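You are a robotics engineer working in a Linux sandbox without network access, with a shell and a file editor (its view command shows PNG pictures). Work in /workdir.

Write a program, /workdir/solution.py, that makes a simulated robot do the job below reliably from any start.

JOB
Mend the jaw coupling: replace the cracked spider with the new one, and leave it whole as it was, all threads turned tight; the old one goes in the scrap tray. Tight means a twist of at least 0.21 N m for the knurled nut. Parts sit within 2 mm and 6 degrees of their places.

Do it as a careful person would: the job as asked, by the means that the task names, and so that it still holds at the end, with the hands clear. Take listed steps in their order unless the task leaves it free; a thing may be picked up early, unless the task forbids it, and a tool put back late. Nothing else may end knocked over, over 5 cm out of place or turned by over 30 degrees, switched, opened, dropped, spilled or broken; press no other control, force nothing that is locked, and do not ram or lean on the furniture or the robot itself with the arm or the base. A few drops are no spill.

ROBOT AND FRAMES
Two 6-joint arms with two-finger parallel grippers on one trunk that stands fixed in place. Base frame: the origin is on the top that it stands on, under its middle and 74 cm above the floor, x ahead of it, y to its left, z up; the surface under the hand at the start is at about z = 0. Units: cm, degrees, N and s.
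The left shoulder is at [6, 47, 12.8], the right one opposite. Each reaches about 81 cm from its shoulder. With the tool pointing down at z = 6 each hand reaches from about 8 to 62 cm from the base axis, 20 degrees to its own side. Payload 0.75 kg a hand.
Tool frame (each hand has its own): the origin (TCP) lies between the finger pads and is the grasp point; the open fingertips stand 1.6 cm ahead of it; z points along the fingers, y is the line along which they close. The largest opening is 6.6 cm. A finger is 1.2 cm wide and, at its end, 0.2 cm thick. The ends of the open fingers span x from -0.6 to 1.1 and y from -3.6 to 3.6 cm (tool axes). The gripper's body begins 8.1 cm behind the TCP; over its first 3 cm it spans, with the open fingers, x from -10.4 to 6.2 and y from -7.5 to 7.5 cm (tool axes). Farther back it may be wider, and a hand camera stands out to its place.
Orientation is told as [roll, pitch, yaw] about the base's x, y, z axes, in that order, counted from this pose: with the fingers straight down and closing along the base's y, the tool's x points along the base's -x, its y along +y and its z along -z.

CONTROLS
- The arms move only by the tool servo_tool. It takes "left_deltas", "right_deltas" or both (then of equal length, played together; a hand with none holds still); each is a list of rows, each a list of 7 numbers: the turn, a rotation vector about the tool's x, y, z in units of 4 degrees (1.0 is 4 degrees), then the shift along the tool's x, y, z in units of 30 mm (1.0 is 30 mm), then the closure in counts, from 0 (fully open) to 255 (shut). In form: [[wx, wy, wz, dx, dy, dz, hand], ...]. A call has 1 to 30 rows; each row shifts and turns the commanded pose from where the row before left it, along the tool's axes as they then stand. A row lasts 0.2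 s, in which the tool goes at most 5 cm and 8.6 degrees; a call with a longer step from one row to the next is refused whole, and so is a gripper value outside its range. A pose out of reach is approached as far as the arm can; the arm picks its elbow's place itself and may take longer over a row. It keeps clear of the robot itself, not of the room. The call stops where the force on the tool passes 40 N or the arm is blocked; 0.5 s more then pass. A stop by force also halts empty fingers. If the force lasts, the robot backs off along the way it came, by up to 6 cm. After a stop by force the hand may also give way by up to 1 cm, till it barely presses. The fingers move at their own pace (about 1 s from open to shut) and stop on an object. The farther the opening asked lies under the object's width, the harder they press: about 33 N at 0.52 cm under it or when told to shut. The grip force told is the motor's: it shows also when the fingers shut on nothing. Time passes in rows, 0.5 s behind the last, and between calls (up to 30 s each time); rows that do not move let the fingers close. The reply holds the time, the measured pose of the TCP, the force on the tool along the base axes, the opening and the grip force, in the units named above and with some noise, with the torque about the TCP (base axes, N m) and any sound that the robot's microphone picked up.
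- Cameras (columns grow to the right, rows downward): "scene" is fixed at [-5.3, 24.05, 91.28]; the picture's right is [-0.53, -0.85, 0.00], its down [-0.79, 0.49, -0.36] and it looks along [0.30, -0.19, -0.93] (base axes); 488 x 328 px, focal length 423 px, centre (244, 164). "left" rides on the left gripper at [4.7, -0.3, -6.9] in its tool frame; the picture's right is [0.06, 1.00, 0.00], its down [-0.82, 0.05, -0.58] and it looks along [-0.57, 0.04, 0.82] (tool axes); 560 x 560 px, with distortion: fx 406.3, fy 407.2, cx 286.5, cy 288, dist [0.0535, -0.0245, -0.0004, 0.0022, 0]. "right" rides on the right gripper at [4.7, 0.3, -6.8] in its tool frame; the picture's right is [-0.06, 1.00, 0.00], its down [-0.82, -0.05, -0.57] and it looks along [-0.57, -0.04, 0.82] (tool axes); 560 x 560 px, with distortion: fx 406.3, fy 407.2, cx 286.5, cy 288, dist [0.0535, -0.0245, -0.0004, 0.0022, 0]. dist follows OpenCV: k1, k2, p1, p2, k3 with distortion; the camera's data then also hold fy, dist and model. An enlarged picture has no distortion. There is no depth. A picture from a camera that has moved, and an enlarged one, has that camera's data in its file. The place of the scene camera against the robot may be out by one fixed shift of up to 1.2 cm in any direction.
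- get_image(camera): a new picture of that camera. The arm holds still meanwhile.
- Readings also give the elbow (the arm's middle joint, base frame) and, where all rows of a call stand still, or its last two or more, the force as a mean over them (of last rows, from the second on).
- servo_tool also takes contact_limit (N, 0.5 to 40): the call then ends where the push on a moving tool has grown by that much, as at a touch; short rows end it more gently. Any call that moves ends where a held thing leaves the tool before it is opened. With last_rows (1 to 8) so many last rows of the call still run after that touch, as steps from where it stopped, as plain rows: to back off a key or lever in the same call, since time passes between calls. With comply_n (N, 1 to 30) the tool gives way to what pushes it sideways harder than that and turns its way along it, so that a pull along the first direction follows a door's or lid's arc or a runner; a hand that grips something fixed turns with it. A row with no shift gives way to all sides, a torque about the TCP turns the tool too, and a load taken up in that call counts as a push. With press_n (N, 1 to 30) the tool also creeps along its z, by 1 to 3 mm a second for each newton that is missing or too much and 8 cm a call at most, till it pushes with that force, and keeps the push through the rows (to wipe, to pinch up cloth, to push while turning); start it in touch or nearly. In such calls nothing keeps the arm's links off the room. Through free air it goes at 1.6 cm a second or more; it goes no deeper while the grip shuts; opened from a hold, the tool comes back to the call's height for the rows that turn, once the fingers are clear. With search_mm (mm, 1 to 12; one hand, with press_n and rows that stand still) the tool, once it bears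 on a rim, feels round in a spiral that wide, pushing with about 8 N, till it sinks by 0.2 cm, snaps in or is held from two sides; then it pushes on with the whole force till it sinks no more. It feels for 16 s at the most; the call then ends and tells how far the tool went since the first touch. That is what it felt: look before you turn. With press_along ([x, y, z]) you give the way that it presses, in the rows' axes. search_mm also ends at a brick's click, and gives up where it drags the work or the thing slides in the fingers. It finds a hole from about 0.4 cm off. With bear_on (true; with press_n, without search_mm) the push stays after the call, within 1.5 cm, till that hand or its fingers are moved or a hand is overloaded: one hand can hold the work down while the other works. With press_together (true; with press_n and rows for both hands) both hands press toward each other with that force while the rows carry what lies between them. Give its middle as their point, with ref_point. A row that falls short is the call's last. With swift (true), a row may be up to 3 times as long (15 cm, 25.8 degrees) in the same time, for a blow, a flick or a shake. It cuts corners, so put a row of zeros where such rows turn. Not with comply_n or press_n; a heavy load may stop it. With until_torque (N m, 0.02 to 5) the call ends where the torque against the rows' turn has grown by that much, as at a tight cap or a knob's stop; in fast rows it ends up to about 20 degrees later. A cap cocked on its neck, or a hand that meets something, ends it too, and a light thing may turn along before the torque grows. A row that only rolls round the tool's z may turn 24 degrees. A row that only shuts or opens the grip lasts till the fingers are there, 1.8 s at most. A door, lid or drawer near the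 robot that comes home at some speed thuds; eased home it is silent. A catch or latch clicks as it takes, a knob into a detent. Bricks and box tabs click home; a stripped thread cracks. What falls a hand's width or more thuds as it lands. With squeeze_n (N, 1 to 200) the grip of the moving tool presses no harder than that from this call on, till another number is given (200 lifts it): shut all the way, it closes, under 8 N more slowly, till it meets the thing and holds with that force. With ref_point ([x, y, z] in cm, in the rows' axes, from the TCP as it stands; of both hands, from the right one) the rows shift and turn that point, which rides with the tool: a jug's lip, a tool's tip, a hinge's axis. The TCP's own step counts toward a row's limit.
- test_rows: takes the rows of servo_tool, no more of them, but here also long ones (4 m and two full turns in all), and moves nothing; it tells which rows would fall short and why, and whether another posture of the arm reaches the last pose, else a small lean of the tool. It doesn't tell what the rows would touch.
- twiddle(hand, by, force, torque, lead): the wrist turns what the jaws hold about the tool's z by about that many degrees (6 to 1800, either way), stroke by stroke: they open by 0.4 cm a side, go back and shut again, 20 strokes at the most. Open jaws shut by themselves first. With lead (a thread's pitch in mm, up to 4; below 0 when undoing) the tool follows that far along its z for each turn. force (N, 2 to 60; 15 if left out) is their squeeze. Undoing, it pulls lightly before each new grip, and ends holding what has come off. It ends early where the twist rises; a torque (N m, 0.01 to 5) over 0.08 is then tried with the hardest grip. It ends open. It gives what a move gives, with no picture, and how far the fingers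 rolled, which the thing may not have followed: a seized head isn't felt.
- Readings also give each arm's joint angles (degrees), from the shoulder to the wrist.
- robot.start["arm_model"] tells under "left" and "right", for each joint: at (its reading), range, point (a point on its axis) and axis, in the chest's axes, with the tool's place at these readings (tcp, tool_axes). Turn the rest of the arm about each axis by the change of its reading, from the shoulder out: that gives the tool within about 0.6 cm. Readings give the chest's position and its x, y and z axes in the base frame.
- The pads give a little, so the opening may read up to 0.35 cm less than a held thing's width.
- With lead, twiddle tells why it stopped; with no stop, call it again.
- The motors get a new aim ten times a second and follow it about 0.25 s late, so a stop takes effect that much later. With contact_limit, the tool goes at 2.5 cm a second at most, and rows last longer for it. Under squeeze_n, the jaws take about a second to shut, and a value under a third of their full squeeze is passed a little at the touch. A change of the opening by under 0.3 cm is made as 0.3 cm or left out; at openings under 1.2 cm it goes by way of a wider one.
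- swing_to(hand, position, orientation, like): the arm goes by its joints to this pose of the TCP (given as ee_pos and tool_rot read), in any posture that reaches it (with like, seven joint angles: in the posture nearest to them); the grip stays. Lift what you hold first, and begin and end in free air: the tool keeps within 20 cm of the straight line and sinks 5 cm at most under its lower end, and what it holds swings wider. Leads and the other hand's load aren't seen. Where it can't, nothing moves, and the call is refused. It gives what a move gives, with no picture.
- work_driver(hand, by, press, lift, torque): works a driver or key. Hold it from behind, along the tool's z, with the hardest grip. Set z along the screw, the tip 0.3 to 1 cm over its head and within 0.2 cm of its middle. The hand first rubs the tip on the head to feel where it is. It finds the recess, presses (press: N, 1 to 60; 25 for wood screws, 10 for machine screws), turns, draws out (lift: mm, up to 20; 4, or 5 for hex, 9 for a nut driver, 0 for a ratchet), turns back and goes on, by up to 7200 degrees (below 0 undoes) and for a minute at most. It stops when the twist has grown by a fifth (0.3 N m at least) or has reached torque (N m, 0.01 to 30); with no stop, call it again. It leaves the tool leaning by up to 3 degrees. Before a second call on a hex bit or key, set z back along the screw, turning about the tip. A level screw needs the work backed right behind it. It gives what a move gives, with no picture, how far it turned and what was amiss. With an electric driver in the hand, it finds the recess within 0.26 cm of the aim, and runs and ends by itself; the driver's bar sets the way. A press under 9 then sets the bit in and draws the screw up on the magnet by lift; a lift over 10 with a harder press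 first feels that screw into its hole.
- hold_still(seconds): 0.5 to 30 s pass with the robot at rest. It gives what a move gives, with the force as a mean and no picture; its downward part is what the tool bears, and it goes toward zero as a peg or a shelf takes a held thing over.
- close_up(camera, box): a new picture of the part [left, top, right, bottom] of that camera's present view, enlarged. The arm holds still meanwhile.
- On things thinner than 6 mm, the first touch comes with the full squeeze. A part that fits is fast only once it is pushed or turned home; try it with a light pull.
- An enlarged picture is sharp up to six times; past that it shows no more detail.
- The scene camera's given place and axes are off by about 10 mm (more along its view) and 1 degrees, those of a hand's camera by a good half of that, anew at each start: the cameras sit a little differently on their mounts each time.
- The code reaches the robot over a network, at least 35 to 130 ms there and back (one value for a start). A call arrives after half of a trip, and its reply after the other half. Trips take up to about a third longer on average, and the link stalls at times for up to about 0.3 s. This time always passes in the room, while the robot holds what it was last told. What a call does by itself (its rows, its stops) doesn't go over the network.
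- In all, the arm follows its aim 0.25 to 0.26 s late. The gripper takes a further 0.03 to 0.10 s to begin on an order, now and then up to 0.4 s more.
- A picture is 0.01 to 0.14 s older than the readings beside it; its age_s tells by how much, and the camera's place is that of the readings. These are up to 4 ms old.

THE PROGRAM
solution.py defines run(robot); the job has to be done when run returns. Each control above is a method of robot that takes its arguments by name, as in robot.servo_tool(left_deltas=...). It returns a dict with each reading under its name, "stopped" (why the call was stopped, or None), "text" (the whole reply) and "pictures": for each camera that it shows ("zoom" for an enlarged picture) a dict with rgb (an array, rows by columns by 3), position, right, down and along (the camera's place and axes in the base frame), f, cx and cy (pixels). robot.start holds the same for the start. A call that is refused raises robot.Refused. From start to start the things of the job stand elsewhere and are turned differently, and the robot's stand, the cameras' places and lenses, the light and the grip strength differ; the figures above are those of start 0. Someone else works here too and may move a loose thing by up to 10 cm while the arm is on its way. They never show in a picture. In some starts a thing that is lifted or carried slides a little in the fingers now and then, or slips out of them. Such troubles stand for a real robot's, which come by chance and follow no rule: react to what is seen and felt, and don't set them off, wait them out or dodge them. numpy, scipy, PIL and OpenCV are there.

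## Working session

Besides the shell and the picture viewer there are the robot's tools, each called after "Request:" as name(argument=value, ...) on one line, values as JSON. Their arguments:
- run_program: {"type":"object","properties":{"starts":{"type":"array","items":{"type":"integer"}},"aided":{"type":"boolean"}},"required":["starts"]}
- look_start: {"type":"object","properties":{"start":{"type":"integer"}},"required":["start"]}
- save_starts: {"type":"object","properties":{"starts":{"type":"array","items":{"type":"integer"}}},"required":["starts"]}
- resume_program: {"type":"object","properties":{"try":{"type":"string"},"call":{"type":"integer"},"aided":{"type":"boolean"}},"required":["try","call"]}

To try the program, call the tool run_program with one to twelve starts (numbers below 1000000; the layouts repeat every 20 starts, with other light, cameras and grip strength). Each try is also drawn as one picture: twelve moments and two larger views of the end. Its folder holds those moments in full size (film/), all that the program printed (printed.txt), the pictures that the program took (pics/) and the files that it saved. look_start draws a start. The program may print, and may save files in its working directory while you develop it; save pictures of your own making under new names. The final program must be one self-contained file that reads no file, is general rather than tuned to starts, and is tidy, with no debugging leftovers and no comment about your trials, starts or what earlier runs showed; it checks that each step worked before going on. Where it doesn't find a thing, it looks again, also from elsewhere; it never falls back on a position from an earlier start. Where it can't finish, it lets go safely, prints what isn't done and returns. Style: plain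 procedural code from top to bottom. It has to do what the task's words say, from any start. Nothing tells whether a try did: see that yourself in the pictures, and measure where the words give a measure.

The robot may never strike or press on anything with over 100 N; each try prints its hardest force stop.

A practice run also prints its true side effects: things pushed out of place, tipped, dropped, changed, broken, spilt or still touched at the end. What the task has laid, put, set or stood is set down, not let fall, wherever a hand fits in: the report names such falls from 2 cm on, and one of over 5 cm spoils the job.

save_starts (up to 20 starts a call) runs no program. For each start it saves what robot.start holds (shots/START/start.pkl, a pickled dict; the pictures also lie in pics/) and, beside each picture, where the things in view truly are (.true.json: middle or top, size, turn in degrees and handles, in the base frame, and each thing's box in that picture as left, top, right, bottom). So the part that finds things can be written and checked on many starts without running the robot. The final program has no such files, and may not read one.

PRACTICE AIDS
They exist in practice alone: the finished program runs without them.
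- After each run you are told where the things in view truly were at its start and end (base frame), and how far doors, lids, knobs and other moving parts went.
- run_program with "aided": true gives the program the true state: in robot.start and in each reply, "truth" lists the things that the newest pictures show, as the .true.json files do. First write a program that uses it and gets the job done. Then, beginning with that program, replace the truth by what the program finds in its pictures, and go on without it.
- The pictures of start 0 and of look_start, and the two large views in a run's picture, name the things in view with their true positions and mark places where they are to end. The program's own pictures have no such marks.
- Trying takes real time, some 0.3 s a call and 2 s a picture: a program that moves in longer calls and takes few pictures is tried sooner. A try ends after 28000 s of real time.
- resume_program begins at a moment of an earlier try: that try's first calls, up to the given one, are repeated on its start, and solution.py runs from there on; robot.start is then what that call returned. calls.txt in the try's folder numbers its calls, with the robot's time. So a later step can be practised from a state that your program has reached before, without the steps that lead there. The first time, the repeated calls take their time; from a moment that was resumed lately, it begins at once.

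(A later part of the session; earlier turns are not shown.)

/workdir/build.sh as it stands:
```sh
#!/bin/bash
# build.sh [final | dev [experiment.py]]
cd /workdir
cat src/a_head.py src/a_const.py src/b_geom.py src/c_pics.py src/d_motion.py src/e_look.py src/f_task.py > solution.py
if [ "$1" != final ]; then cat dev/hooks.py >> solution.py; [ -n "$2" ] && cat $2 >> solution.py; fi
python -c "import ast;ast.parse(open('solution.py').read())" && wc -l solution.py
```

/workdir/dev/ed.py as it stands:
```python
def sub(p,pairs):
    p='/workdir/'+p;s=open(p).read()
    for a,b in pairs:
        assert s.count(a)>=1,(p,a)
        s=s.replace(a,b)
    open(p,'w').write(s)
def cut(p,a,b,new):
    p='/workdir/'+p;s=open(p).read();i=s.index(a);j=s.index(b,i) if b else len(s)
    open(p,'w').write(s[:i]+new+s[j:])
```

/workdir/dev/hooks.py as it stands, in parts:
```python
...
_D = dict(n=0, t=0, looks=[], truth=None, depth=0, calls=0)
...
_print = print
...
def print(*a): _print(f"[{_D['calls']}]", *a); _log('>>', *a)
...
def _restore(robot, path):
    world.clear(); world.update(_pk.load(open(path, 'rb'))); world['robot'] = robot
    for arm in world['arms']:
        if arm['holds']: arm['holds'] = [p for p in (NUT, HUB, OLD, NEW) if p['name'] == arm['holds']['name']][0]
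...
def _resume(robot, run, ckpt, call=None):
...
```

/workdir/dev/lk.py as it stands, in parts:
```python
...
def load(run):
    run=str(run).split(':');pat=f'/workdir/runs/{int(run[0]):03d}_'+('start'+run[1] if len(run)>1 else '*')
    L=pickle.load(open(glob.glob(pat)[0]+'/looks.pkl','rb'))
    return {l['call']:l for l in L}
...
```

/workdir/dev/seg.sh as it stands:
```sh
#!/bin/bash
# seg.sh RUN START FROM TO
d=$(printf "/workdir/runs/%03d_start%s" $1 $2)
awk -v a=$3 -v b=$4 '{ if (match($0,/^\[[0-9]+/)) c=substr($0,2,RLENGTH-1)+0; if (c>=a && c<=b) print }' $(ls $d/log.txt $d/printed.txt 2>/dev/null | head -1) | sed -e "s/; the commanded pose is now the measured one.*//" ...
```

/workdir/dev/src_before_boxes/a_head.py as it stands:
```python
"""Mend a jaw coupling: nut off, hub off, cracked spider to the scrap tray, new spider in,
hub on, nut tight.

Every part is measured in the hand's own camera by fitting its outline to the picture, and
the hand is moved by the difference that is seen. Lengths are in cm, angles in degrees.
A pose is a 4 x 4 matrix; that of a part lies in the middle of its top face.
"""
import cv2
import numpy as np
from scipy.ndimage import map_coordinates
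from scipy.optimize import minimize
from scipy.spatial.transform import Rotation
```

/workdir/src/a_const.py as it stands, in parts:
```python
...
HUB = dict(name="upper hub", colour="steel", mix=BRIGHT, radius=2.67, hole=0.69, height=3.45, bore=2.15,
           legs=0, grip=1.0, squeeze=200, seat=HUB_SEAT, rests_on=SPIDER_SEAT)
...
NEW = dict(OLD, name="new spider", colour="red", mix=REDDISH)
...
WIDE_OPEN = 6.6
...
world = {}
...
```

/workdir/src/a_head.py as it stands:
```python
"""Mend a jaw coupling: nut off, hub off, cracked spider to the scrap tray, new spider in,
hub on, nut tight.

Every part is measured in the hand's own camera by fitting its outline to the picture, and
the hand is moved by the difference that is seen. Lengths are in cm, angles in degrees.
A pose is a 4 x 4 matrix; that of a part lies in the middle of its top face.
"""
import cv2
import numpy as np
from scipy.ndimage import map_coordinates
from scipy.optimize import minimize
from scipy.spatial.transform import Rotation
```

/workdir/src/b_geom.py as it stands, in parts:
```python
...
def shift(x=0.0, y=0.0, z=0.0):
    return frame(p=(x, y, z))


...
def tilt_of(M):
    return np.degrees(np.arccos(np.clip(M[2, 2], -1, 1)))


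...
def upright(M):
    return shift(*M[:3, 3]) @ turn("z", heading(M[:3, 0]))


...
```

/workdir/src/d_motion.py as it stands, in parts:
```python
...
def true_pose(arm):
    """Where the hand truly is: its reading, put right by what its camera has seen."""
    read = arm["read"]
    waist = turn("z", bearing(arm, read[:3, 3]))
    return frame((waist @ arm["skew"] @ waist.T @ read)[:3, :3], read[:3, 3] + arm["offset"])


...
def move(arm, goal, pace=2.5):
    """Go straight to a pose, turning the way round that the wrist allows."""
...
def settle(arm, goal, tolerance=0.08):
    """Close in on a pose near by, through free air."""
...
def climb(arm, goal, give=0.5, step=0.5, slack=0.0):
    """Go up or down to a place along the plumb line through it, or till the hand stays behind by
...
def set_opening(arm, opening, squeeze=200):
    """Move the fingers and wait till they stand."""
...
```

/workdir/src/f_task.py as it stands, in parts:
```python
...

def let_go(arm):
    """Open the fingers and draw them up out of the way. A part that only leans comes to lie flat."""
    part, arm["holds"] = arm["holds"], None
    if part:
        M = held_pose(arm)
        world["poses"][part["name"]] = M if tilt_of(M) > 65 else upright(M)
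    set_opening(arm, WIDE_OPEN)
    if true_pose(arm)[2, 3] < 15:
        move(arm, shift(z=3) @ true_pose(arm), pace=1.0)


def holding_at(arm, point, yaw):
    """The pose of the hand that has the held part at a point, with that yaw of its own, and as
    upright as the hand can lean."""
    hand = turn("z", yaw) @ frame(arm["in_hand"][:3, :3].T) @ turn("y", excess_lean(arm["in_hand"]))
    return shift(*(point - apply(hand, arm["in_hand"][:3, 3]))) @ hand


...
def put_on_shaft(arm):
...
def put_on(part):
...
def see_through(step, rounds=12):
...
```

```bash
cd /workdir; for s in 21 36 12 31; do echo == $s; grep -A14 "put_in_tray" runs/024_start$s/log.txt | cut -c1-200; done; python - <<'E'
exec(open('/workdir/dev/lk.py').read().split("if __name__")[0])
for s in (21,36,12,31):
    L=load(f'24:{s}');last=None
    for c,l in L.items():
        t=[t for t in l['truth'] or [] if t['name']=='scrap tray']
        if t and t[0]['centre']!=last: last=t[0]['centre'];print(s,c,last,t[0].get('size'))
E
```

```text
== 21
[325 392s] put_in_tray left
[328 397s]  see_in_hand -> q 0.95/37 op 5.19 [0.23 0.01 0.66] at [27.27 21.93 13.15] yaw 40.7 tilt 2.1 TRUE [27.5, 21.4, 12.5] 9.0 3
[328 397s]  see_tray -> [30.62 18.14  0.  ] yaw 127.5 tilt 0.0 0.39 TRUE [30.7, 17.1, 1.5] -59.0 0
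[328 397s]  set_down [30.6 18.1  0. ]
[331 401s]   see_in_hand -> q 0.97/37 op 5.19 [0.23 0.01 0.66] at [30.72 17.71  6.32] yaw 105.1 tilt 0.9 TRUE [30.9, 17.1, 5.6] 74.0 1
[332 403s]   settle -> n=1 [0.09 0.09 0.06] [ 1.   0.2 -0. ]
[337 407s]   climb -> True n=5 to [30.82 18.18  3.26] at [30.67 18.45  3.28] part [30.48 18.4   2.62] yaw 105.0 tilt 0.5
[345 413s]   climb -> False n=8 to [30.82 18.18  1.76] at [30.73 18.42  2.03] part [30.54 18.37  1.37] yaw 105.2 tilt 0.6
[345 413s]   let_go [30.54 18.37  1.37] yaw 105.2 tilt 0.6 lean 2
[347 416s] let_go 
[349 418s] hover_over cracked spider
[351 419s]  see_part -> cracked spider q 0.85/148 [30.09 19.25  1.92] yaw 105.5 tilt 0.3 TRUE [30.3, 18.7, 1.2] 74.0 0
[351 419s] hover_over -> left yaw 15 lean -0
[352 419s] let_go 
[354 424s] put_on CKPT
== 36
[256 326s] put_in_tray left
[259 331s]  see_in_hand -> q 0.99/37 op 5.59 [0.15 0.01 0.61] at [13.24 21.71 13.71] yaw 16.8 tilt 16.8 TRUE [13.1, 21.1, 12.6] -70.0 17
[259 331s]  see_tray -> [13.77 17.03  0.  ] yaw 112.5 tilt 0.0 0.39 TRUE [14.4, 16.5, 1.5] -66.0 0
[259 331s]  set_down [13.8 17.   0. ]
[262 336s]   see_in_hand -> q 0.56/36 op 5.59 [0.15 0.   0.6 ] at [14.12 16.47  6.36] yaw -60.4 tilt 0.3 TRUE [14.5, 15.6, 5.4] -147.0 1
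[263 338s]   settle -> n=1 [ 0.07 -0.09 -0.03] [0.4 0.1 0.3]
[268 342s]   climb -> True n=5 to [13.8  17.05  3.22] at [13.58 17.34  3.08] part [13.54 17.32  2.46] yaw -60.9 tilt 0.6
[274 346s]   climb -> False n=6 to [13.8  17.05  1.72] at [13.5  17.52  2.43] part [13.46 17.5   1.81] yaw -60.6 tilt 1.0
[274 346s]   let_go [13.46 17.5   1.81] yaw -60.6 tilt 1.0 lean 18
[276 349s] let_go 
[278 351s] hover_over cracked spider
[280 352s]  see_part -> cracked spider q 0.85/103 [13.77 17.97  2.32] yaw -60.5 tilt 0.4 TRUE [13.7, 17.3, 1.2] -147.0 0
[280 352s] hover_over -> left yaw -150 lean -0
[281 352s] let_go 
[283 356s] put_on CKPT
== 12
[276 349s] put_in_tray left
[279 353s]  see_in_hand -> q 0.65/36 op 5.61 [0.15 0.   0.61] at [24.87 25.75 13.91] yaw 39.6 tilt 13.6 TRUE [25.6, 25.6, 13.1] -110.0 14
[279 353s]  see_tray -> [26.62 20.88  0.  ] yaw 60.0 tilt 0.0 0.26 TRUE [28.2, 21.2, 1.5] -117.0 0
[279 353s]  set_down [26.6 20.9  0. ]
[282 357s]   see_in_hand -> q 0.69/36 op 5.59 [0.15 0.   0.62] at [26.92 20.61  6.41] yaw 60.1 tilt 0.6 TRUE [27.8, 20.4, 5.6] -89.0 1
[283 359s]   settle -> n=1 [0.01 0.07 0.04] [ 0.5  0.5 -0. ]
[288 363s]   climb -> True n=5 to [26.62 20.89  3.23] at [26.6  20.88  3.16] part [26.61 20.87  2.53] yaw 60.4 tilt 0.7
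[294 368s]   climb -> False n=6 to [26.62 20.89  1.73] at [26.63 20.92  2.18] part [26.64 20.91  1.55] yaw 60.8 tilt 1.3
[294 368s]   let_go [26.64 20.91  1.55] yaw 60.8 tilt 1.3 lean 15
[296 370s] let_go 
[298 372s] hover_over cracked spider
[300 374s]  see_part -> cracked spider q 0.85/124 [26.54 21.46  1.94] yaw 60.9 tilt 0.6 TRUE [27.5, 21.2, 1.2] -88.0 0
[300 374s] hover_over -> left yaw -29 lean -0
[301 374s] let_go 
[303 378s] put_on CKPT
== 31
[269 329s] put_in_tray right
[272 332s]  see_in_hand -> q 0.95/37 op 5.62 [0.09 0.   0.42] at [21.37  0.93 14.2 ] yaw 162.8 tilt 2.5 TRUE [21.5, 0.7, 13.3] -45.0 2
[272 332s]  see_tray -> [23.99  5.39  0.  ] yaw 90.0 tilt 0.0 0.30 TRUE [23.6, 5.3, 1.5] -86.0 0
[272 332s]  set_down [24.   5.4  0. ]
[275 336s]   see_in_hand -> q 0.97/37 op 5.62 [0.09 0.   0.42] at [24.2   5.68  6.33] yaw 119.7 tilt 0.9 TRUE [24.3, 5.5, 5.4] -88.0 1
[276 338s]   settle -> n=1 [0.07 0.01 0.27] [-0.2  0.3  0.3]
[279 341s]   climb -> True n=3 to [24.05  5.42  3.03] at [23.82  5.09  3.02] part [23.75  5.05  2.6 ] yaw 119.5 tilt 0.9
[284 345s]   climb -> False n=5 to [24.05  5.42  1.53] at [23.9   5.21  2.25] part [23.84  5.17  1.83] yaw 119.5 tilt 0.7
[284 345s]   let_go [23.84  5.17  1.83] yaw 119.5 tilt 0.7 lean 3
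[286 348s] let_go 
[288 350s] hover_over cracked spider
[293 362s]  see_part -> cracked spider q 0.84/145 [24.06  5.15  1.95] yaw 120.1 tilt 0.3 TRUE [23.7, 4.7, 1.2] -87.0 0
[293 362s] hover_over -> left yaw -31 lean -0
[294 362s] let_go 
[296 367s] put_on CKPT
21 16 [30.7, 17.1, 1.5] [15.0, 12.0, 3.0]
21 351 [30.2, 18.1, 1.5] [15.0, 12.0, 3.0]
36 16 [14.4, 16.5, 1.5] [15.0, 12.0, 3.0]
36 280 [14.2, 17.2, 1.5] [15.0, 12.0, 3.0]
12 16 [28.2, 21.2, 1.5] [15.0, 12.0, 3.0]
12 300 [28.2, 21.7, 1.5] [15.0, 12.0, 3.0]
31 16 [23.6, 5.3, 1.5] [15.0, 12.0, 3.0]
31 293 [23.4, 5.4, 1.5] [15.0, 12.0, 3.0]
```

Request:
run_program(starts=[32,40,41,42,43,44,45,47,49,54,55,58], aided=true)

```text
start 32: the program ran to its end; ended at 688 s after 570 calls; force stops 0; side effects: none; picture: runs/025_start32/film.png
truly, at the start (base frame, cm): new spider middle [39.6, -23.2, 0.8], turned -87.0 degrees; upper coupling hub middle [29.0, -5.0, 9.4], turned -90.0 degrees; knurled nut middle [29.0, -5.0, 11.7], turned -90.0 degrees; cracked spider middle [29.0, -5.0, 8.2], turned -90.0 degrees; scrap top [28.2, 21.2, 0.4], turned -117.0 degrees; scrap tray middle [28.2, 21.2, 1.5], turned -117.0 degrees; leaflet middle [51.3, 4.8, 13.3], turned -89.0 degrees
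truly, at the end (base frame, cm): new spider middle [29.0, -5.1, 8.2], turned -31.0 degrees; upper coupling hub middle [29.0, -5.0, 9.4], turned -90.0 degrees; knurled nut middle [29.0, -5.0, 11.7], turned 141.0 degrees; cracked spider middle [27.6, 21.7, 1.2], turned -31.0 degrees; scrap top [27.7, 21.3, 0.4], turned -118.0 degrees; scrap tray middle [27.7, 21.3, 1.5], turned -118.0 degrees
[570] The coupling is mended. The nut took a twist of 0.38 N m.

start 40: the program ran to its end; ended at 724 s after 590 calls; force stops 0; side effects: none; picture: runs/025_start40/film.png
truly, at the start (base frame, cm): new spider middle [21.5, -6.6, 0.8], turned 156.0 degrees; upper coupling hub middle [29.0, 5.0, 9.4], turned -90.0 degrees; knurled nut middle [29.0, 5.0, 11.7], turned -90.0 degrees; cracked spider middle [29.0, 5.0, 8.2], turned -90.0 degrees; scrap top [25.7, 23.2, 0.4], turned -53.0 degrees; scrap tray middle [25.7, 23.2, 1.5], turned -53.0 degrees; leaflet middle [53.0, 9.4, 13.3], turned -103.0 degrees
truly, at the end (base frame, cm): new spider middle [28.9, 5.1, 8.2], turned -150.0 degrees; upper coupling hub middle [29.0, 5.0, 9.4], turned -90.0 degrees; knurled nut middle [29.0, 5.0, 11.7], turned 110.0 degrees; cracked spider middle [25.2, 24.0, 1.2], turned -136.0 degrees; scrap top [25.6, 23.4, 0.4], turned -53.0 degrees; scrap tray middle [25.6, 23.4, 1.5], turned -53.0 degrees
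[143] Trying again: the nut slipped out of the fingers.
[590] The coupling is mended. The nut took a twist of 0.34 N m.

start 41: the program ran to its end; ended at 705 s after 591 calls; force stops 0; side effects: none; picture: runs/025_start41/film.png
truly, at the start (base frame, cm): new spider middle [19.8, -20.6, 0.8], turned 111.0 degrees; upper coupling hub middle [34.0, -5.0, 9.4], turned -90.0 degrees; knurled nut middle [34.0, -5.0, 11.7], turned -90.0 degrees; cracked spider middle [34.0, -5.0, 8.2], turned -90.0 degrees; scrap top [30.7, 17.1, 0.4], turned -59.0 degrees; scrap tray middle [30.7, 17.1, 1.5], turned -59.0 degrees; leaflet middle [57.0, -5.9, 13.3], turned -108.0 degrees
truly, at the end (base frame, cm): new spider middle [34.0, -5.1, 8.2], turned 91.0 degrees; upper coupling hub middle [34.0, -5.0, 9.4], turned -89.0 degrees; knurled nut middle [34.0, -5.0, 11.7], turned 115.0 degrees; cracked spider middle [30.6, 17.7, 1.2], turned 73.0 degrees; scrap top [30.6, 17.2, 0.4], turned -59.0 degrees; scrap tray middle [30.6, 17.2, 1.5], turned -59.0 degrees
[591] The coupling is mended. The nut took a twist of 0.34 N m.

start 42: the program ran to its end; ended at 739 s after 604 calls; force stops 0; side effects: none; picture: runs/025_start42/film.png
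truly, at the start (base frame, cm): new spider middle [25.8, -16.7, 0.8], turned -57.0 degrees; upper coupling hub middle [34.0, -5.0, 9.4], turned -90.0 degrees; knurled nut middle [34.0, -5.0, 11.7], turned -90.0 degrees; cracked spider middle [34.0, -5.0, 8.2], turned -90.0 degrees; scrap top [41.2, 16.7, 0.4], turned -94.0 degrees; leaflet middle [59.6, -16.1, 13.3], turned -104.0 degrees; scrap tray middle [41.2, 16.7, 1.5], turned -94.0 degrees
truly, at the end (base frame, cm): upper coupling hub middle [34.0, -5.0, 9.4], turned -90.0 degrees; knurled nut middle [34.0, -5.0, 11.7], turned -177.0 degrees; cracked spider middle [40.1, 17.1, 1.2], turned 29.0 degrees; scrap top [40.5, 16.6, 0.4], turned -95.0 degrees; scrap tray middle [40.5, 16.6, 1.5], turned -95.0 degrees
[139] Trying again: the nut slipped out of the fingers.
[604] The coupling is mended. The nut took a twist of 0.41 N m.

start 43: the program ran to its end; ended at 752 s after 640 calls; force stops 0; side effects: none; picture: runs/025_start43/film.png
truly, at the start (base frame, cm): new spider middle [20.4, -11.6, 0.8], turned 135.0 degrees; upper coupling hub middle [29.0, 0.0, 9.4], turned -90.0 degrees; knurled nut middle [29.0, 0.0, 11.7], turned -90.0 degrees; cracked spider middle [29.0, 0.0, 8.2], turned -90.0 degrees; scrap top [29.2, 16.4, 0.4], turned -92.0 degrees; scrap tray middle [29.2, 16.4, 1.5], turned -92.0 degrees; leaflet middle [53.9, 5.5, 13.3], turned -100.0 degrees
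truly, at the end (base frame, cm): upper coupling hub middle [29.0, 0.0, 9.4], turned -89.0 degrees; knurled nut middle [29.0, 0.0, 11.7], turned -178.0 degrees; cracked spider middle [28.6, 16.8, 1.2], turned -31.0 degrees; scrap top [28.7, 16.4, 0.4], turned -93.0 degrees; scrap tray middle [28.7, 16.4, 1.5], turned -93.0 degrees
[140] Trying again: the nut slipped out of the fingers.
[640] The coupling is mended. The nut took a twist of 0.44 N m.

start 44: the program ran to its end; ended at 691 s after 551 calls; force stops 2, the hardest at 50 N; side effects: none; picture: runs/025_start44/film.png
truly, at the start (base frame, cm): new spider middle [22.8, -13.6, 0.8], turned 95.0 degrees; upper coupling hub middle [19.0, 0.0, 9.4], turned -90.0 degrees; knurled nut middle [19.0, 0.0, 11.7], turned -90.0 degrees; cracked spider middle [19.0, 0.0, 8.2], turned -90.0 degrees; scrap top [23.3, 24.4, 0.4], turned -62.0 degrees; leaflet middle [47.6, -3.9, 13.3], turned -82.0 degrees; scrap tray middle [23.3, 24.4, 1.5], turned -62.0 degrees
truly, at the end (base frame, cm): new spider middle [19.0, 0.0, 8.2], turned 90.0 degrees; upper coupling hub middle [19.0, 0.0, 9.4], turned -90.0 degrees; knurled nut middle [19.0, 0.0, 11.7], turned 136.0 degrees; cracked spider middle [23.5, 25.3, 1.2], turned 28.0 degrees; scrap top [23.1, 24.7, 0.4], turned -62.0 degrees; scrap tray middle [23.1, 24.7, 1.5], turned -62.0 degrees
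[324] Trying again: the right arm was stopped on its way.
[551] The coupling is mended. The nut took a twist of 0.35 N m.

start 45: the program ran to its end; ended at 751 s after 630 calls; force stops 0; side effects: none; picture: runs/025_start45/film.png
truly, at the start (base frame, cm): new spider middle [46.4, -29.9, 0.8], turned -100.0 degrees; upper coupling hub middle [34.0, -5.0, 9.4], turned -90.0 degrees; knurled nut middle [34.0, -5.0, 11.7], turned -90.0 degrees; cracked spider middle [34.0, -5.0, 8.2], turned -90.0 degrees; scrap top [25.8, 18.9, 0.4], turned -107.0 degrees; scrap tray middle [25.8, 18.9, 1.5], turned -107.0 degrees; leaflet middle [57.9, 4.9, 13.3], turned -71.0 degrees
truly, at the end (base frame, cm): new spider middle [34.0, -5.1, 8.2], turned -89.0 degrees; upper coupling hub middle [34.0, -5.0, 9.4], turned -89.0 degrees; knurled nut middle [34.0, -5.0, 11.7], turned 140.0 degrees; cracked spider middle [26.2, 19.8, 1.2], turned 39.0 degrees; scrap top [25.8, 19.5, 0.4], turned -107.0 degrees; scrap tray middle [25.8, 19.5, 1.5], turned -107.0 degrees
[393] Trying again: the upper hub is no longer where it was.
[630] The coupling is mended. The nut took a twist of 0.34 N m.

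start 47: the program ran to its end; ended at 792 s after 623 calls; force stops 0; side effects: none; picture: runs/025_start47/film.png
truly, at the start (base frame, cm): new spider middle [26.0, -16.6, 0.8], turned -153.0 degrees; upper coupling hub middle [34.0, -5.0, 9.4], turned -90.0 degrees; knurled nut middle [34.0, -5.0, 11.7], turned -90.0 degrees; cracked spider middle [34.0, -5.0, 8.2], turned -90.0 degrees; scrap top [24.4, 17.9, 0.4], turned -74.0 degrees; scrap tray middle [24.4, 17.9, 1.5], turned -74.0 degrees; leaflet middle [59.5, -7.9, 13.3], turned -81.0 degrees
truly, at the end (base frame, cm): new spider middle [33.9, -5.1, 8.2], turned -150.0 degrees; upper coupling hub middle [34.0, -5.0, 9.4], turned -89.0 degrees; knurled nut middle [34.0, -5.0, 11.7], turned 136.0 degrees; cracked spider middle [23.9, 19.2, 1.2], turned 66.0 degrees; scrap top [24.3, 18.5, 0.4], turned -74.0 degrees; scrap tray middle [24.3, 18.5, 1.5], turned -74.0 degrees
[623] The coupling is mended. The nut took a twist of 0.36 N m.

start 49: the program ran to its end; ended at 775 s after 597 calls; force stops 0; side effects: none; picture: runs/025_start49/film.png
truly, at the start (base frame, cm): new spider middle [18.2, -28.1, 0.8], turned 122.0 degrees; upper coupling hub middle [24.0, -5.0, 9.4], turned -90.0 degrees; knurled nut middle [24.0, -5.0, 11.7], turned -90.0 degrees; cracked spider middle [24.0, -5.0, 8.2], turned -90.0 degrees; scrap top [19.0, 18.8, 0.4], turned -98.0 degrees; leaflet middle [48.1, -16.1, 13.3], turned -96.0 degrees; scrap tray middle [19.0, 18.8, 1.5], turned -98.0 degrees
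truly, at the end (base frame, cm): new spider middle [24.0, -5.1, 8.2], turned 92.0 degrees; upper coupling hub middle [24.0, -5.0, 9.4], turned -90.0 degrees; knurled nut middle [24.0, -5.0, 11.7], turned 142.0 degrees; cracked spider middle [20.0, 19.1, 1.2], turned -32.0 degrees; scrap top [18.8, 18.6, 0.4], turned -98.0 degrees; scrap tray middle [18.8, 18.6, 1.5], turned -98.0 degrees; leaflet middle [48.1, -16.1, 13.3], turned -96.0 degrees
[138] Trying again: the nut slipped out of the fingers.
[597] The coupling is mended. The nut took a twist of 0.41 N m.

start 54: the program ran to its end; ended at 699 s after 587 calls; force stops 0; side effects: none; picture: runs/025_start54/film.png
truly, at the start (base frame, cm): new spider middle [34.0, -18.9, 0.8], turned -19.0 degrees; upper coupling hub middle [29.0, 0.0, 9.4], turned -90.0 degrees; knurled nut middle [29.0, 0.0, 11.7], turned -90.0 degrees; cracked spider middle [29.0, 0.0, 8.2], turned -90.0 degrees; scrap top [33.9, 21.1, 0.4], turned -112.0 degrees; scrap tray middle [33.9, 21.1, 1.5], turned -112.0 degrees; leaflet middle [52.8, -13.6, 13.3], turned -82.0 degrees
truly, at the end (base frame, cm): new spider middle [29.0, -0.1, 8.2], turned -89.0 degrees; upper coupling hub middle [29.0, 0.0, 9.4], turned 32.0 degrees; knurled nut middle [29.0, 0.0, 11.7], turned 119.0 degrees; cracked spider middle [33.1, 21.6, 1.2], turned -18.0 degrees; scrap top [33.5, 21.8, 0.4], turned -113.0 degrees; scrap tray middle [33.5, 21.8, 1.5], turned -113.0 degrees; leaflet middle [52.8, -13.6, 13.3], turned -82.0 degrees
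[134] Trying again: the nut does not come off.
[587] The coupling is mended. The nut took a twist of 0.46 N m.

start 55: the program ran to its end; ended at 816 s after 633 calls; force stops 0; side effects: none; picture: runs/025_start55/film.png
truly, at the start (base frame, cm): new spider middle [33.3, -20.7, 0.8], turned 167.0 degrees; upper coupling hub middle [34.0, -5.0, 9.4], turned -90.0 degrees; knurled nut middle [34.0, -5.0, 11.7], turned -90.0 degrees; cracked spider middle [34.0, -5.0, 8.2], turned -90.0 degrees; scrap top [27.3, 22.7, 0.4], turned -89.0 degrees; scrap tray middle [27.3, 22.7, 1.5], turned -89.0 degrees; leaflet middle [64.6, 0.4, 13.3], turned -98.0 degrees
truly, at the end (base frame, cm): upper coupling hub middle [34.0, -5.0, 9.4], turned -87.0 degrees; knurled nut middle [34.0, -5.0, 11.7], turned 130.0 degrees; cracked spider middle [27.5, 23.4, 1.2], turned 57.0 degrees; scrap top [27.2, 23.1, 0.4], turned -89.0 degrees; scrap tray middle [27.2, 23.1, 1.5], turned -89.0 degrees
[395] Trying again: the upper hub slipped out of the fingers.
[633] The coupling is mended. The nut took a twist of 0.33 N m.

start 58: the program ran to its end; ended at 812 s after 726 calls; force stops 0; side effects: none; picture: runs/025_start58/film.png
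truly, at the start (base frame, cm): new spider middle [34.1, -17.7, 0.8], turned -138.0 degrees; upper coupling hub middle [34.0, 0.0, 9.4], turned -90.0 degrees; knurled nut middle [34.0, 0.0, 11.7], turned -90.0 degrees; cracked spider middle [34.0, 0.0, 8.2], turned -90.0 degrees; scrap top [21.4, 17.7, 0.4], turned -81.0 degrees; scrap tray middle [21.4, 17.7, 1.5], turned -81.0 degrees; leaflet middle [58.9, -2.0, 13.3], turned -91.0 degrees
truly, at the end (base frame, cm): new spider middle [34.1, -0.1, 8.2], turned -149.0 degrees; upper coupling hub middle [34.0, 0.0, 9.4], turned -89.0 degrees; knurled nut middle [34.0, 0.0, 11.7], turned 111.0 degrees; cracked spider middle [22.5, 16.9, 1.2], turned -87.0 degrees; scrap top [21.3, 18.3, 0.4], turned -81.0 degrees; scrap tray middle [21.3, 18.3, 1.5], turned -81.0 degrees
[163] Trying again: the nut does not come off.
[726] The coupling is mended. The nut took a twist of 0.34 N m.
```

```bash
cd /workdir; dev/seg.sh 25 44 300 345 230; echo; dev/seg.sh 25 58 40 215 170 | grep -v "fit_fixture\|settle"
```

```text
[301 375s]   settle -> n=6 [0.07 0.07 0.  ] [-0.  -0.1  0.4]
[302 375s]   see_in_hand -> q 1.00/1 op 5.11 [ 0.32 -0.    0.35] at [18.81 -0.29 14.48] yaw 122.6 tilt 0.1 TRUE [18.9, -0.1, 13.7] 90.0 0
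[302 375s]   fit_fixture -> q 0.85/1 [18.86 -0.24 12.59] yaw 3.0 tilt 0.0
[302 375s]   measure_at_shaft -> [-0.05 -0.06 14.49] yaw 122.5 tilt 0.2 op 5.11
[306 379s]   climb -> True n=4 to [19.14 -0.04 13.45] at [19.14 -0.15 13.24] part [18.86 -0.33 12.88] yaw 122.4 tilt 0.6
[307 379s]   see_in_hand -> q 1.00/1 op 5.55 [ 0.34 -0.    0.33] at [18.87 -0.35 12.94] yaw 122.4 tilt 0.9 TRUE [18.9, -0.2, 12.1] 89.0 1
[307 379s]   fit_fixture -> q 0.84/1 [18.86 -0.19 12.65] yaw 2.9 tilt 0.0
[307 379s]   measure_at_shaft -> [ 0.01 -0.16 12.9 ] yaw 122.4 tilt 0.9 op 5.55
[311 382s]   climb -> True n=4 to [19.15 -0.03 10.88] at [19.13 -0.11 10.77] part [18.85 -0.29 10.44] yaw 122.3 tilt 0.6
[312 382s]   see_in_hand -> q 0.84/1 op 5.59 [0.33 0.   0.33] at [18.9  -0.29 10.46] yaw 122.4 tilt 0.7 TRUE [19.0, -0.1, 9.6] 89.0 0
[312 382s]   fit_fixture -> q 0.83/1 [18.9  -0.21 12.6 ] yaw 3.0 tilt 0.0
[312 382s]   measure_at_shaft -> [-0.   -0.07 10.45] yaw 122.3 tilt 0.7 op 5.59
[319 389s]   climb -> True n=6 to [19.15 -0.04  8.83] at [19.02 -0.15  8.76] part [18.74 -0.32  8.42] yaw 123.0 tilt 0.2
[320 389s]   see_in_hand -> q 0.80/1 op 5.62 [ 0.22 -0.   -0.18] at [18.88 -0.26  8.98] yaw 123.2 tilt 0.5 TRUE [19.0, -0.1, 8.2] 90.0 0
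[320 389s]   fit_fixture -> q 0.84/1 [18.85 -0.16 12.64] yaw 3.0 tilt 0.1
[320 389s]   measure_at_shaft -> [ 0.02 -0.1   8.94] yaw 123.1 tilt 0.6 op 5.62
[320 389s]   let_go [18.89 -0.31  8.94] yaw 123.1 tilt 0.6 lean 0
[322 392s] let_go 
[324 394s]  !! servo_tool stopped in row 3 (right hand): the force on the tool passed its limit at 46 N (the readings are from after the stop)
[324 394s] >> Trying again: the right arm was stopped on its way.
[324 394s] let_go 
[326 396s] put_on CKPT
[326 396s]  hover_over new spider
[327 397s]   !! servo_tool stopped in row 2 (right hand): the force on the tool passed its limit at 50 N (the readings are from after the stop)
[329 398s]   fit_fixture -> q 0.67/7 [18.85 -0.24 12.55] yaw 2.8 tilt 0.1
[329 398s]   see_part -> new spider q 1.00/1 [18.88 -0.19  8.97] yaw 123.4 tilt 0.5 TRUE [19.0, 0.0, 8.2] 90.0 0
[329 398s]  hover_over -> right yaw 33 lean -0
[329 398s] let_go 
[331 400s] put_on CKPT
[331 400s]  hover_over upper hub
[334 404s]   see_part -> upper hub q 0.83/1 [ 16.9  -21.36   3.31] yaw -0.4 tilt 1.4 TRUE [17.0, -21.1, 1.7] -93.0 0
[334 404s]  hover_over -> right yaw 67 lean -0
[334 404s]  pick_up upper hub
[335 406s]   settle -> n=1 [-0.07 -0.13  0.12] [-0.3 -1.   0.4]
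[336 406s]   see_part -> upper hub q 0.87/1 [ 16.92 -21.37   3.41] yaw -0.4 tilt 0.1 TRUE [17.0, -21.1, 1.7] -93.0 0
[337 407s]   settle -> n=1 [ 0.04 -0.01  0.03] [-0.3  0.1  0.4]
[340 410s]   climb -> True n=3 to [ 17.   -21.18   3.41] at [ 17.07 -21.36   3.45]
[342 411s]   settle -> n=2 [-0.05 -0.03 -0.  ] [-0.2 -0.   0.4]
[343 411s]   see_part -> upper hub q 0.79/1 [ 16.89 -21.34   3.38] yaw -0.4 tilt 0.6 TRUE [17.0, -21.1, 1.7] -93.0 0

[40 55s]   see_part -> nut q 0.96/1 [33.35  0.49 12.33] yaw 0.3 tilt 0.3 TRUE [34.0, 0.0, 11.7] -90.0 0
[40 55s]  hover_over -> left yaw -60 lean 10
[40 55s]  unscrew left
[45 63s]   see_part -> nut q 0.97/1 [33.35  0.48 12.34] yaw 0.3 tilt 0.2 TRUE [34.0, 0.0, 11.7] -90.0 0
[52 68s]   climb -> True n=2 to [33.37  0.46 13.3 ] at [33.41  0.44 13.38]
[59 75s]   grip_nut -> 12.34 op 2.8
[60 80s]   roll -> 300 q6 141.7 op 2.8 T [0.06, 0.25, -0.08] F [-2.1, 3.6, 3.3] at [33.23  0.49 13.15]
[64 86s]   see_part -> nut q 0.96/1 [33.34  0.47 12.44] yaw 0.3 tilt 0.4 TRUE [34.0, 0.0, 11.8] -152.0 0
[70 92s]   grip_nut -> 12.44 op 2.8
[71 97s]   roll -> 300 q6 140.4 op 2.83 T [0.1, 0.18, -0.07] F [1.7, -2.5, 8.2] at [33.29  0.45 13.13]
[75 102s]   see_part -> nut q 0.94/1 [33.34  0.48 12.54] yaw 0.3 tilt 0.3 TRUE [34.0, 0.0, 11.9] 146.0 0
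[82 109s]   grip_nut -> 12.54 op 2.83
[83 114s]   roll -> 300 q6 141.6 op 2.83 T [0.06, 0.11, -0.09] F [3.6, -4.6, -4.1] at [33.25  0.49 13.25]
[87 120s]   see_part -> nut q 0.97/1 [33.34  0.46 12.65] yaw 0.3 tilt 0.3 TRUE [34.0, 0.0, 12.0] 85.0 0
[95 128s]   grip_nut -> 12.65 op 2.83
[96 132s]   roll -> 300 q6 141.2 op 2.83 T [-0.09, 0.09, -0.08] F [-4.2, 7.1, -0.4] at [33.29  0.5  13.14]
[100 138s]   see_part -> nut q 0.97/1 [33.34  0.48 12.75] yaw 0.3 tilt 0.2 TRUE [34.0, 0.0, 12.1] 26.0 0
[106 144s]   grip_nut -> 12.75 op 2.83
[107 149s]   roll -> 300 q6 141.4 op 2.83 T [-0.15, 0.05, -0.07] F [-3.6, 7.5, -0.5] at [33.29  0.49 13.47]
[111 154s]   see_part -> nut q 0.96/1 [33.34  0.47 12.85] yaw 0.3 tilt 0.2 TRUE [34.0, 0.0, 12.2] -34.0 0
[119 162s]   grip_nut -> 12.85 op 2.83
[120 167s]   roll -> 300 q6 141.4 op 2.83 T [0.09, 0.22, -0.08] F [0.6, 1.4, 7.3] at [33.27  0.48 13.43]
[124 173s]   see_part -> nut q 0.92/1 [33.35  0.46 12.95] yaw 0.3 tilt 0.7 TRUE [34.0, 0.0, 12.3] -93.0 0
[129 178s]   grip_nut -> 12.95 op 2.83
[130 183s]   roll -> 300 q6 141.3 op 2.83 T [0.05, 0.24, -0.1] F [-0.5, 3.5, 5.7] at [33.28  0.51 13.7 ]
[133 187s]   let_go 
[135 190s]  hover_over nut
[137 190s]   see_part -> nut q 0.91/1 [33.34  0.5  13.1 ] yaw 0.3 tilt 0.1 TRUE [34.0, 0.0, 12.4] -154.0 0
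[137 190s]  hover_over -> left yaw -60 lean 10
[137 190s]  pick_up nut
[139 192s]   see_part -> nut q 0.97/1 [33.23  0.65 12.88] yaw 0.3 tilt 0.5 TRUE [34.0, 0.0, 12.4] -154.0 0
[145 198s]   climb -> True n=3 to [33.24  0.64 13.69] at [33.35  0.67 13.68]
[148 200s]   see_part -> nut q 0.90/1 [33.31  0.53 13.1 ] yaw 0.3 tilt 0.8 TRUE [34.0, 0.0, 12.4] -154.0 0
[154 204s]   see_part -> nut q 0.90/1 [33.33  0.5  13.11] yaw 0.3 tilt 1.1 TRUE [34.0, 0.0, 12.4] -154.0 0
[161 212s]   climb -> False n=5 to [33.2   0.49 15.49] at [33.22  0.47 13.98] part [33.24  0.44 13.13] yaw 0.2 tilt 0.1
[161 212s]   let_go [33.24  0.44 13.13] yaw 0.2 tilt 0.1 lean 9
[163 214s] >> Trying again: the nut does not come off.
[163 214s] take_off CKPT
[163 214s]  hover_over nut
[165 216s]   see_part -> nut q 0.90/1 [33.32  0.49 13.12] yaw 0.2 tilt 0.6 TRUE [34.0, 0.0, 12.4] -153.0 0
[165 216s]  hover_over -> left yaw -30 lean 10
[165 216s]  unscrew left
[166 220s]   !! servo_tool None ['left hand out of reach, approached as far as the arm can: row 21 (row 21: the arm is stretched; short by 0.2 cm and 4.0 degrees)']
[170 224s]   see_part -> nut q 0.98/1 [33.34  0.48 13.06] yaw 0.2 tilt 0.7 TRUE [34.0, 0.0, 12.4] -153.0 0
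[177 230s]   climb -> True n=4 to [33.37  0.46 13.86] at [33.42  0.54 13.45]
[182 235s]   grip_nut -> 13.06 op 2.83
[183 240s]   roll -> 300 q6 142.1 op 2.83 T [0.04, 0.04, -0.04] F [-1.2, 5.2, 0.6] at [33.26  0.47 13.65]
[186 244s]   let_go 
[188 247s]  hover_over nut
[191 249s]   see_part -> nut q 0.92/1 [33.32  0.48 13.13] yaw 0.2 tilt 1.2 TRUE [34.0, 0.0, 12.4] 147.0 0
[191 249s]  hover_over -> left yaw -30 lean 10
[191 249s]  pick_up nut
[194 251s]   see_part -> nut q 0.93/1 [33.32  0.48 13.13] yaw 0.2 tilt 1.4 TRUE [34.0, 0.0, 12.4] 147.0 0
[197 254s]   climb -> True n=3 to [33.32  0.48 13.94] at [33.2   0.69 13.71]
[200 256s]   see_part -> nut q 0.97/1 [33.31  0.48 13.12] yaw 0.2 tilt 2.0 TRUE [34.0, 0.0, 12.4] 147.0 0
[205 261s]   climb -> True n=3 to [33.35  0.4  15.45] at [33.42  0.36 15.51] part [33.36  0.39 14.71] yaw 0.3 tilt 2.1
[205 261s]  pick_up -> opening 2.83
[205 261s]  free_spot -> [19.  0.  0.]
[205 261s]  set_down [19.  0.  0.]
[208 265s]   see_in_hand -> q 0.93/1 op 2.83 [ 0.19 -0.    0.75] at [19.01  0.28  6.61] yaw -45.3 tilt 0.4 TRUE [19.5, -0.2, 6.0] 103.0 1
[215 272s]   climb -> True n=4 to [19.03 -0.04  2.68] at [18.95  0.06  2.35] part [18.91  0.13  1.58] yaw -46.2 tilt 2.6
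```

```bash
cd /workdir; sed -n 316,334p runs/025_start44/calls.txt | cut -c1-400; python - <<'E'
exec(open('/workdir/dev/lk.py').read().split("if __name__")[0])
L=load('25:44')
for c in (302,312,320,329,334):
    a=L[c]['arm'];print(c,a['joints'],a['read'][:3,3].round(1))
E
python dev/lk.py 25:44 3 400 312 320 329; grep "!!" runs/025_start44/log.txt | head -5 | cut -c1-900
```

```text
316 386.2 s servo_tool
317 387.5 s servo_tool
318 388.3 s servo_tool
319 389.1 s servo_tool
320 389.1 s get_image
321 390.4 s servo_tool
322 391.6 s servo_tool
323 392.5 s servo_tool
324 393.9 s servo_tool
325 394.9 s servo_tool
326 396.1 s servo_tool
327 397.0 s servo_tool
328 398.0 s servo_tool
329 398.1 s get_image
330 399.2 s servo_tool
331 400.4 s servo_tool
332 402.9 s servo_tool
333 404.1 s servo_tool
334 404.1 s get_image
302 [74.3, 26.8, 0.0, 67.0, -0.5, 86.4, 42.2] [19.4 -0.2 15. ]
312 [74.2, 28.3, 0.0, 72.2, -0.5, 80.2, 42.3] [19.5 -0.2 10.9]
320 [74.3, 28.8, 0.0, 75.3, -0.5, 76.2, 41.6] [19.4 -0.2  9. ]
329 [74.3, 27.0, 0.0, 70.7, -0.3, 82.6, 41.2] [19.2 -0.3 12.9]
334 [66.7, -9.5, 0.0, 125.4, -0.4, 63.7, -0.6] [ 17.3 -21.3  10.2]
[324 394s]  !! servo_tool stopped in row 3 (right hand): the force on the tool passed its limit at 46 N (the readings are from after the stop); the commanded pose is now the measured one ['stops so far: 1, the hardest at 46 N', 'stopped in row 3 (right hand): the force on the tool passed its limit at 46 N (the readings are from after the stop); the commanded pose is now the measured one']
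[327 397s]   !! servo_tool stopped in row 2 (right hand): the force on the tool passed its limit at 50 N (the readings are from after the stop); the commanded pose is now the measured one ['stops so far: 2, the hardest at 50 N', 'stopped in row 2 (right hand): the force on the tool passed its limit at 50 N (the readings are from after the stop); the commanded pose is now the measured one']
[512 644s]  !! servo_tool stopped in row 18 (right hand): the torque grew by the amount asked; the commanded pose is now the measured one ['stops so far: 2, the hardest at 50 N', 'stopped in row 18 (right hand): the torque grew by the amount asked; the commanded pose is now the measured one']
```

View /workdir/runs/025_start44/film.png

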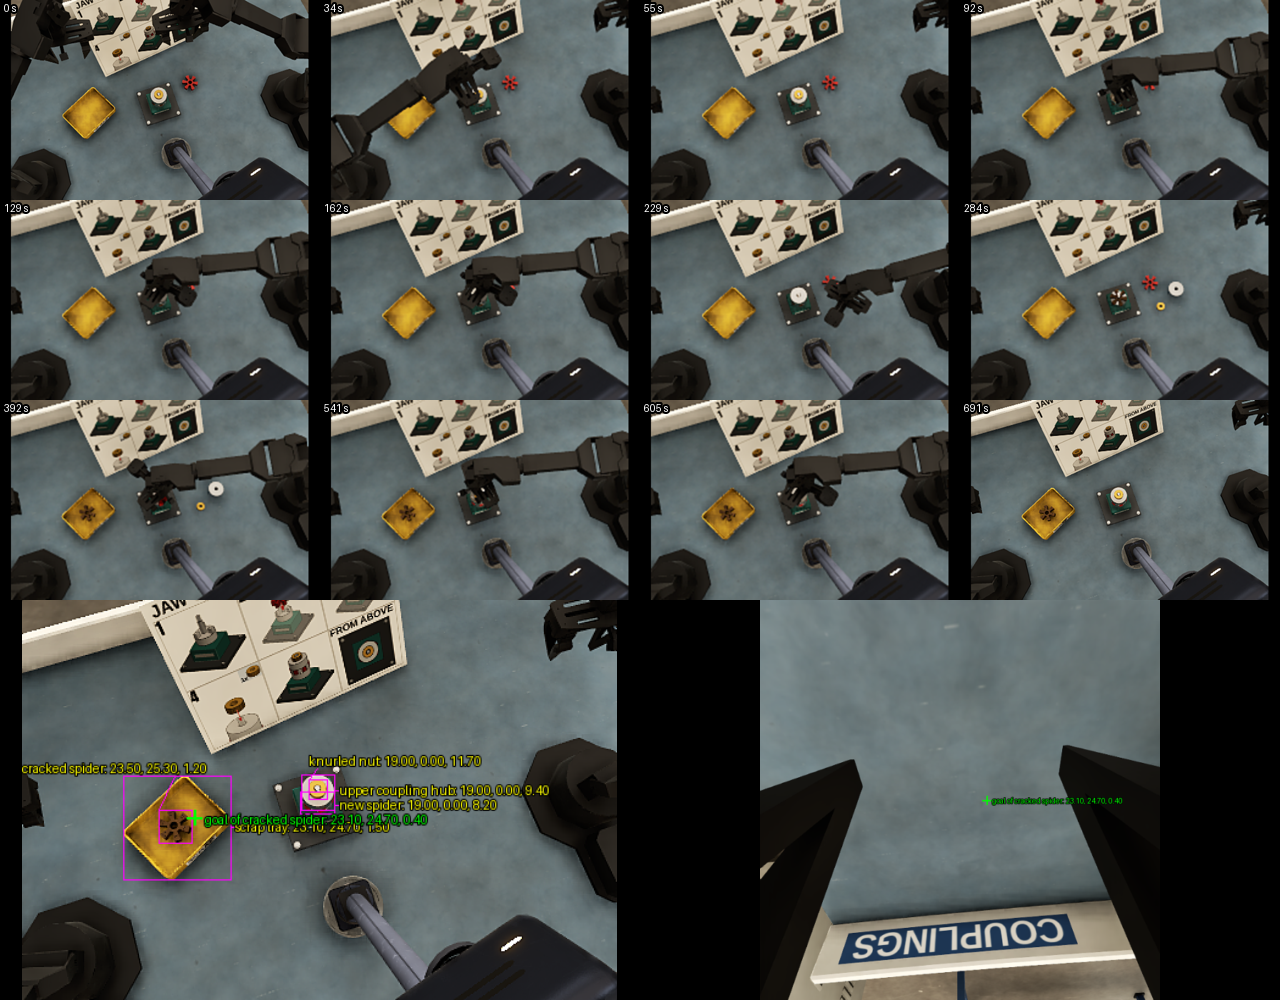

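```bash
cd /workdir; cat > dev/x44.py <<'E'
def _experiment(robot):
    r=robot.r
    def show(tag,rep): _print(tag,rep['right_ee_pos'],rep['right_ft_force'],rep['right_torque'],rep['right_joint angles'],rep['right_opening'],rep['stopped'] and rep['stopped'][:80])
    show('start',r.start)
    for i in range(5): show('up',r.servo_tool(right_deltas=[[0,0,0,0,0,-0.33,0]]))
    r.close_up(camera='scene',box=[170,90,330,220]); r.get_image(camera='right')
    show('down',r.servo_tool(right_deltas=[[0,0,0,0,0,0.83,0]]*2))
    show('up3',r.servo_tool(right_deltas=[[0,0,0,0,0,-0.33,0]]*3))
    show('up3',r.servo_tool(right_deltas=[[0,0,0,0,0,-0.33,0]]*3))
    show('down',r.servo_tool(right_deltas=[[0,0,0,0,0,0.7,0]]*2))
    show('still',r.hold_still(seconds=1))
E
./build.sh dev dev/x44.py
```

```text
1775 solution.py
```

Request:
resume_program(try="025_start44", call=323, aided=true)

```text
start 44: the program ran to its end; ended at 403 s after 12 calls; force stops 1, the hardest at 45 N; side effects: none; picture: runs/026_start44/film.png
truly, at the start (base frame, cm): new spider middle [22.8, -13.6, 0.8], turned 95.0 degrees; upper coupling hub middle [19.0, 0.0, 9.4], turned -90.0 degrees; knurled nut middle [19.0, 0.0, 11.7], turned -90.0 degrees; cracked spider middle [19.0, 0.0, 8.2], turned -90.0 degrees; scrap top [23.3, 24.4, 0.4], turned -62.0 degrees; leaflet middle [47.6, -3.9, 13.3], turned -82.0 degrees; scrap tray middle [23.3, 24.4, 1.5], turned -62.0 degrees
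truly, at the end (base frame, cm): new spider middle [19.1, 0.0, 8.2], turned 89.0 degrees; upper coupling hub middle [17.0, -21.1, 1.7], turned -93.0 degrees; knurled nut middle [13.1, -14.1, 0.6], turned -149.0 degrees; cracked spider middle [23.5, 25.3, 1.2], turned 28.0 degrees; scrap top [23.1, 24.7, 0.4], turned -62.0 degrees; scrap tray middle [23.1, 24.7, 1.5], turned -62.0 degrees; leaflet middle [47.6, -3.9, 13.3], turned -82.0 degrees
start [19.02, -0.84, 9.17] [0.4, 2.8, -12.4] [-0.24, -0.2, -0.16] [74.4, 29.7, 0.0, 73.4, -0.4, 80.7, 41.7] 6.59 None
up [18.99, -0.82, 9.26] [0.4, 6.7, -26.1] [-0.53, -0.4, -0.21] [74.5, 30.1, 0.0, 72.6, -0.5, 81.7, 41.9] 6.59 None
up [19.01, -0.83, 9.35] [1.8, 8.1, -25.8] [-0.47, -0.44, -0.21] [74.5, 30.7, 0.0, 71.5, -0.6, 82.9, 42.0] 6.59 None
up [19.02, -0.78, 9.35] [1.2, 1.6, -1.2] [-0.05, 0.02, 0.0] [74.6, 30.9, 0.0, 71.1, -0.7, 83.2, 42.0] 6.59 stopped in row 1 (right hand): the force on the tool passed its limit at 45 N (t
up [18.98, -0.85, 9.38] [0.9, 2.7, -12.6] [-0.2, -0.19, -0.13] [74.6, 30.9, 0.0, 71.1, -0.7, 83.6, 42.1] 6.59 None
up [18.98, -0.85, 9.45] [1.2, 6.3, -23.3] [-0.45, -0.35, -0.23] [74.6, 31.4, 0.0, 70.2, -0.7, 84.6, 42.3] 6.59 None
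down [18.93, -0.88, 6.95] [0.3, 0.7, 1.0] [-0.05, 0.02, -0.04] [74.6, 31.4, 0.0, 75.0, -0.7, 78.2, 42.3] 6.59 None
up3 [18.84, -0.93, 8.65] [-0.6, -1.5, -1.8] [0.0, 0.0, -0.05] [74.7, 31.4, 0.0, 71.8, -0.6, 82.9, 42.3] 6.59 None
up3 [18.91, -0.68, 11.21] [0.7, -0.2, -1.5] [0.02, 0.01, -0.06] [74.6, 31.2, 0.0, 67.0, -0.6, 88.2, 42.3] 6.59 None
down [18.9, -0.73, 8.27] [0.9, 2.5, -0.2] [-0.02, 0.06, -0.07] [74.7, 31.2, 0.0, 72.7, -0.6, 81.0, 42.2] 6.59 None
still [18.92, -0.76, 8.22] [0.4, 1.6, -0.1] [-0.01, 0.03, -0.01] [74.7, 31.2, 0.0, 72.9, -0.6, 80.9, 42.2] 6.59 None
```

```bash
cd /workdir; python - <<'E'
exec(open('dev/ed.py').read())
cut('src/f_task.py','def let_go(arm):','def holding_at(','''def let_go(arm):
    """Open the fingers and draw them up out of the way. The soft arm springs aside when it is freed,
    so it is put back first. A part that only leans comes to lie flat."""
    part, hand, arm["holds"] = arm["holds"], true_pose(arm), None
    set_opening(arm, WIDE_OPEN)
    if part:
        M = hand @ arm["in_hand"]
        world["poses"][part["name"]] = M if tilt_of(M) > 65 else upright(M)
        settle(arm, hand, 0.2)
        climb(arm, hand[:3, 3] + [0, 0, 2], give=1.5, step=0.8, slack=0.1)
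    if true_pose(arm)[2, 3] < 15:
        move(arm, shift(z=1 if part else 3) @ true_pose(arm), pace=1.0)


''')
E
cat > dev/x44.py <<'E'
def _experiment(robot):
    arm=_resume(robot,25,[int(f.split('_')[-1][:-4]) for f in sorted(__import__('glob').glob('/workdir/runs/025_start44/ckpt_*'))][0])
E
grep -n "CKPT" runs/025_start44/log.txt | tr '\n' ' '
```

```text
13:[37 52s] take_off CKPT 86:[162 229s] take_off CKPT 91:[166 233s] take_off CKPT 116:[211 276s] take_off CKPT 152:[268 340s] put_on CKPT 164:[288 363s]  put_on_shaft CKPT 190:[326 396s] put_on CKPT 197:[331 400s] put_on CKPT 209:[346 415s]  put_on_shaft CKPT 232:[375 441s] put_on CKPT 248:[393 458s] put_on_shaft CKPT 275:[420 479s] run_down CKPT 320:[512 644s] tighten CKPT 
```

```bash
cd /workdir; cat > dev/x44.py <<'E'
def _experiment(robot):
    _resume(robot,25,288) if 0 else None
    _restore(robot,'/workdir/runs/025_start44/ckpt_288.pkl'); _D['calls']=288
    robot.start=dict(robot.start); robot.start.setdefault('chest position',[0,0,12.8])
    put_on_shaft(world['arms'][0])
    see_through(lambda: put_on(NEW))
    see_through(lambda: put_on(HUB))
E
./build.sh dev dev/x44.py
```

```text
1774 solution.py
```

Request:
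resume_program(try="025_start44", call=288, aided=true)

```text
start 44: the program ran to its end; ended at 453 s after 100 calls; force stops 0; side effects: none; picture: runs/027_start44/film.png
truly, at the start (base frame, cm): new spider middle [22.8, -13.6, 0.8], turned 95.0 degrees; upper coupling hub middle [19.0, 0.0, 9.4], turned -90.0 degrees; knurled nut middle [19.0, 0.0, 11.7], turned -90.0 degrees; cracked spider middle [19.0, 0.0, 8.2], turned -90.0 degrees; scrap top [23.3, 24.4, 0.4], turned -62.0 degrees; leaflet middle [47.6, -3.9, 13.3], turned -82.0 degrees; scrap tray middle [23.3, 24.4, 1.5], turned -62.0 degrees
truly, at the end (base frame, cm): new spider middle [19.0, -0.1, 8.2], turned 90.0 degrees; upper coupling hub middle [19.0, 0.0, 9.4], turned -89.0 degrees; knurled nut middle [13.1, -14.1, 0.6], turned -149.0 degrees; cracked spider middle [23.5, 25.3, 1.2], turned 28.0 degrees; scrap top [23.1, 24.7, 0.4], turned -62.0 degrees; scrap tray middle [23.1, 24.7, 1.5], turned -62.0 degrees; leaflet middle [47.6, -3.9, 13.3], turned -82.0 degrees
```

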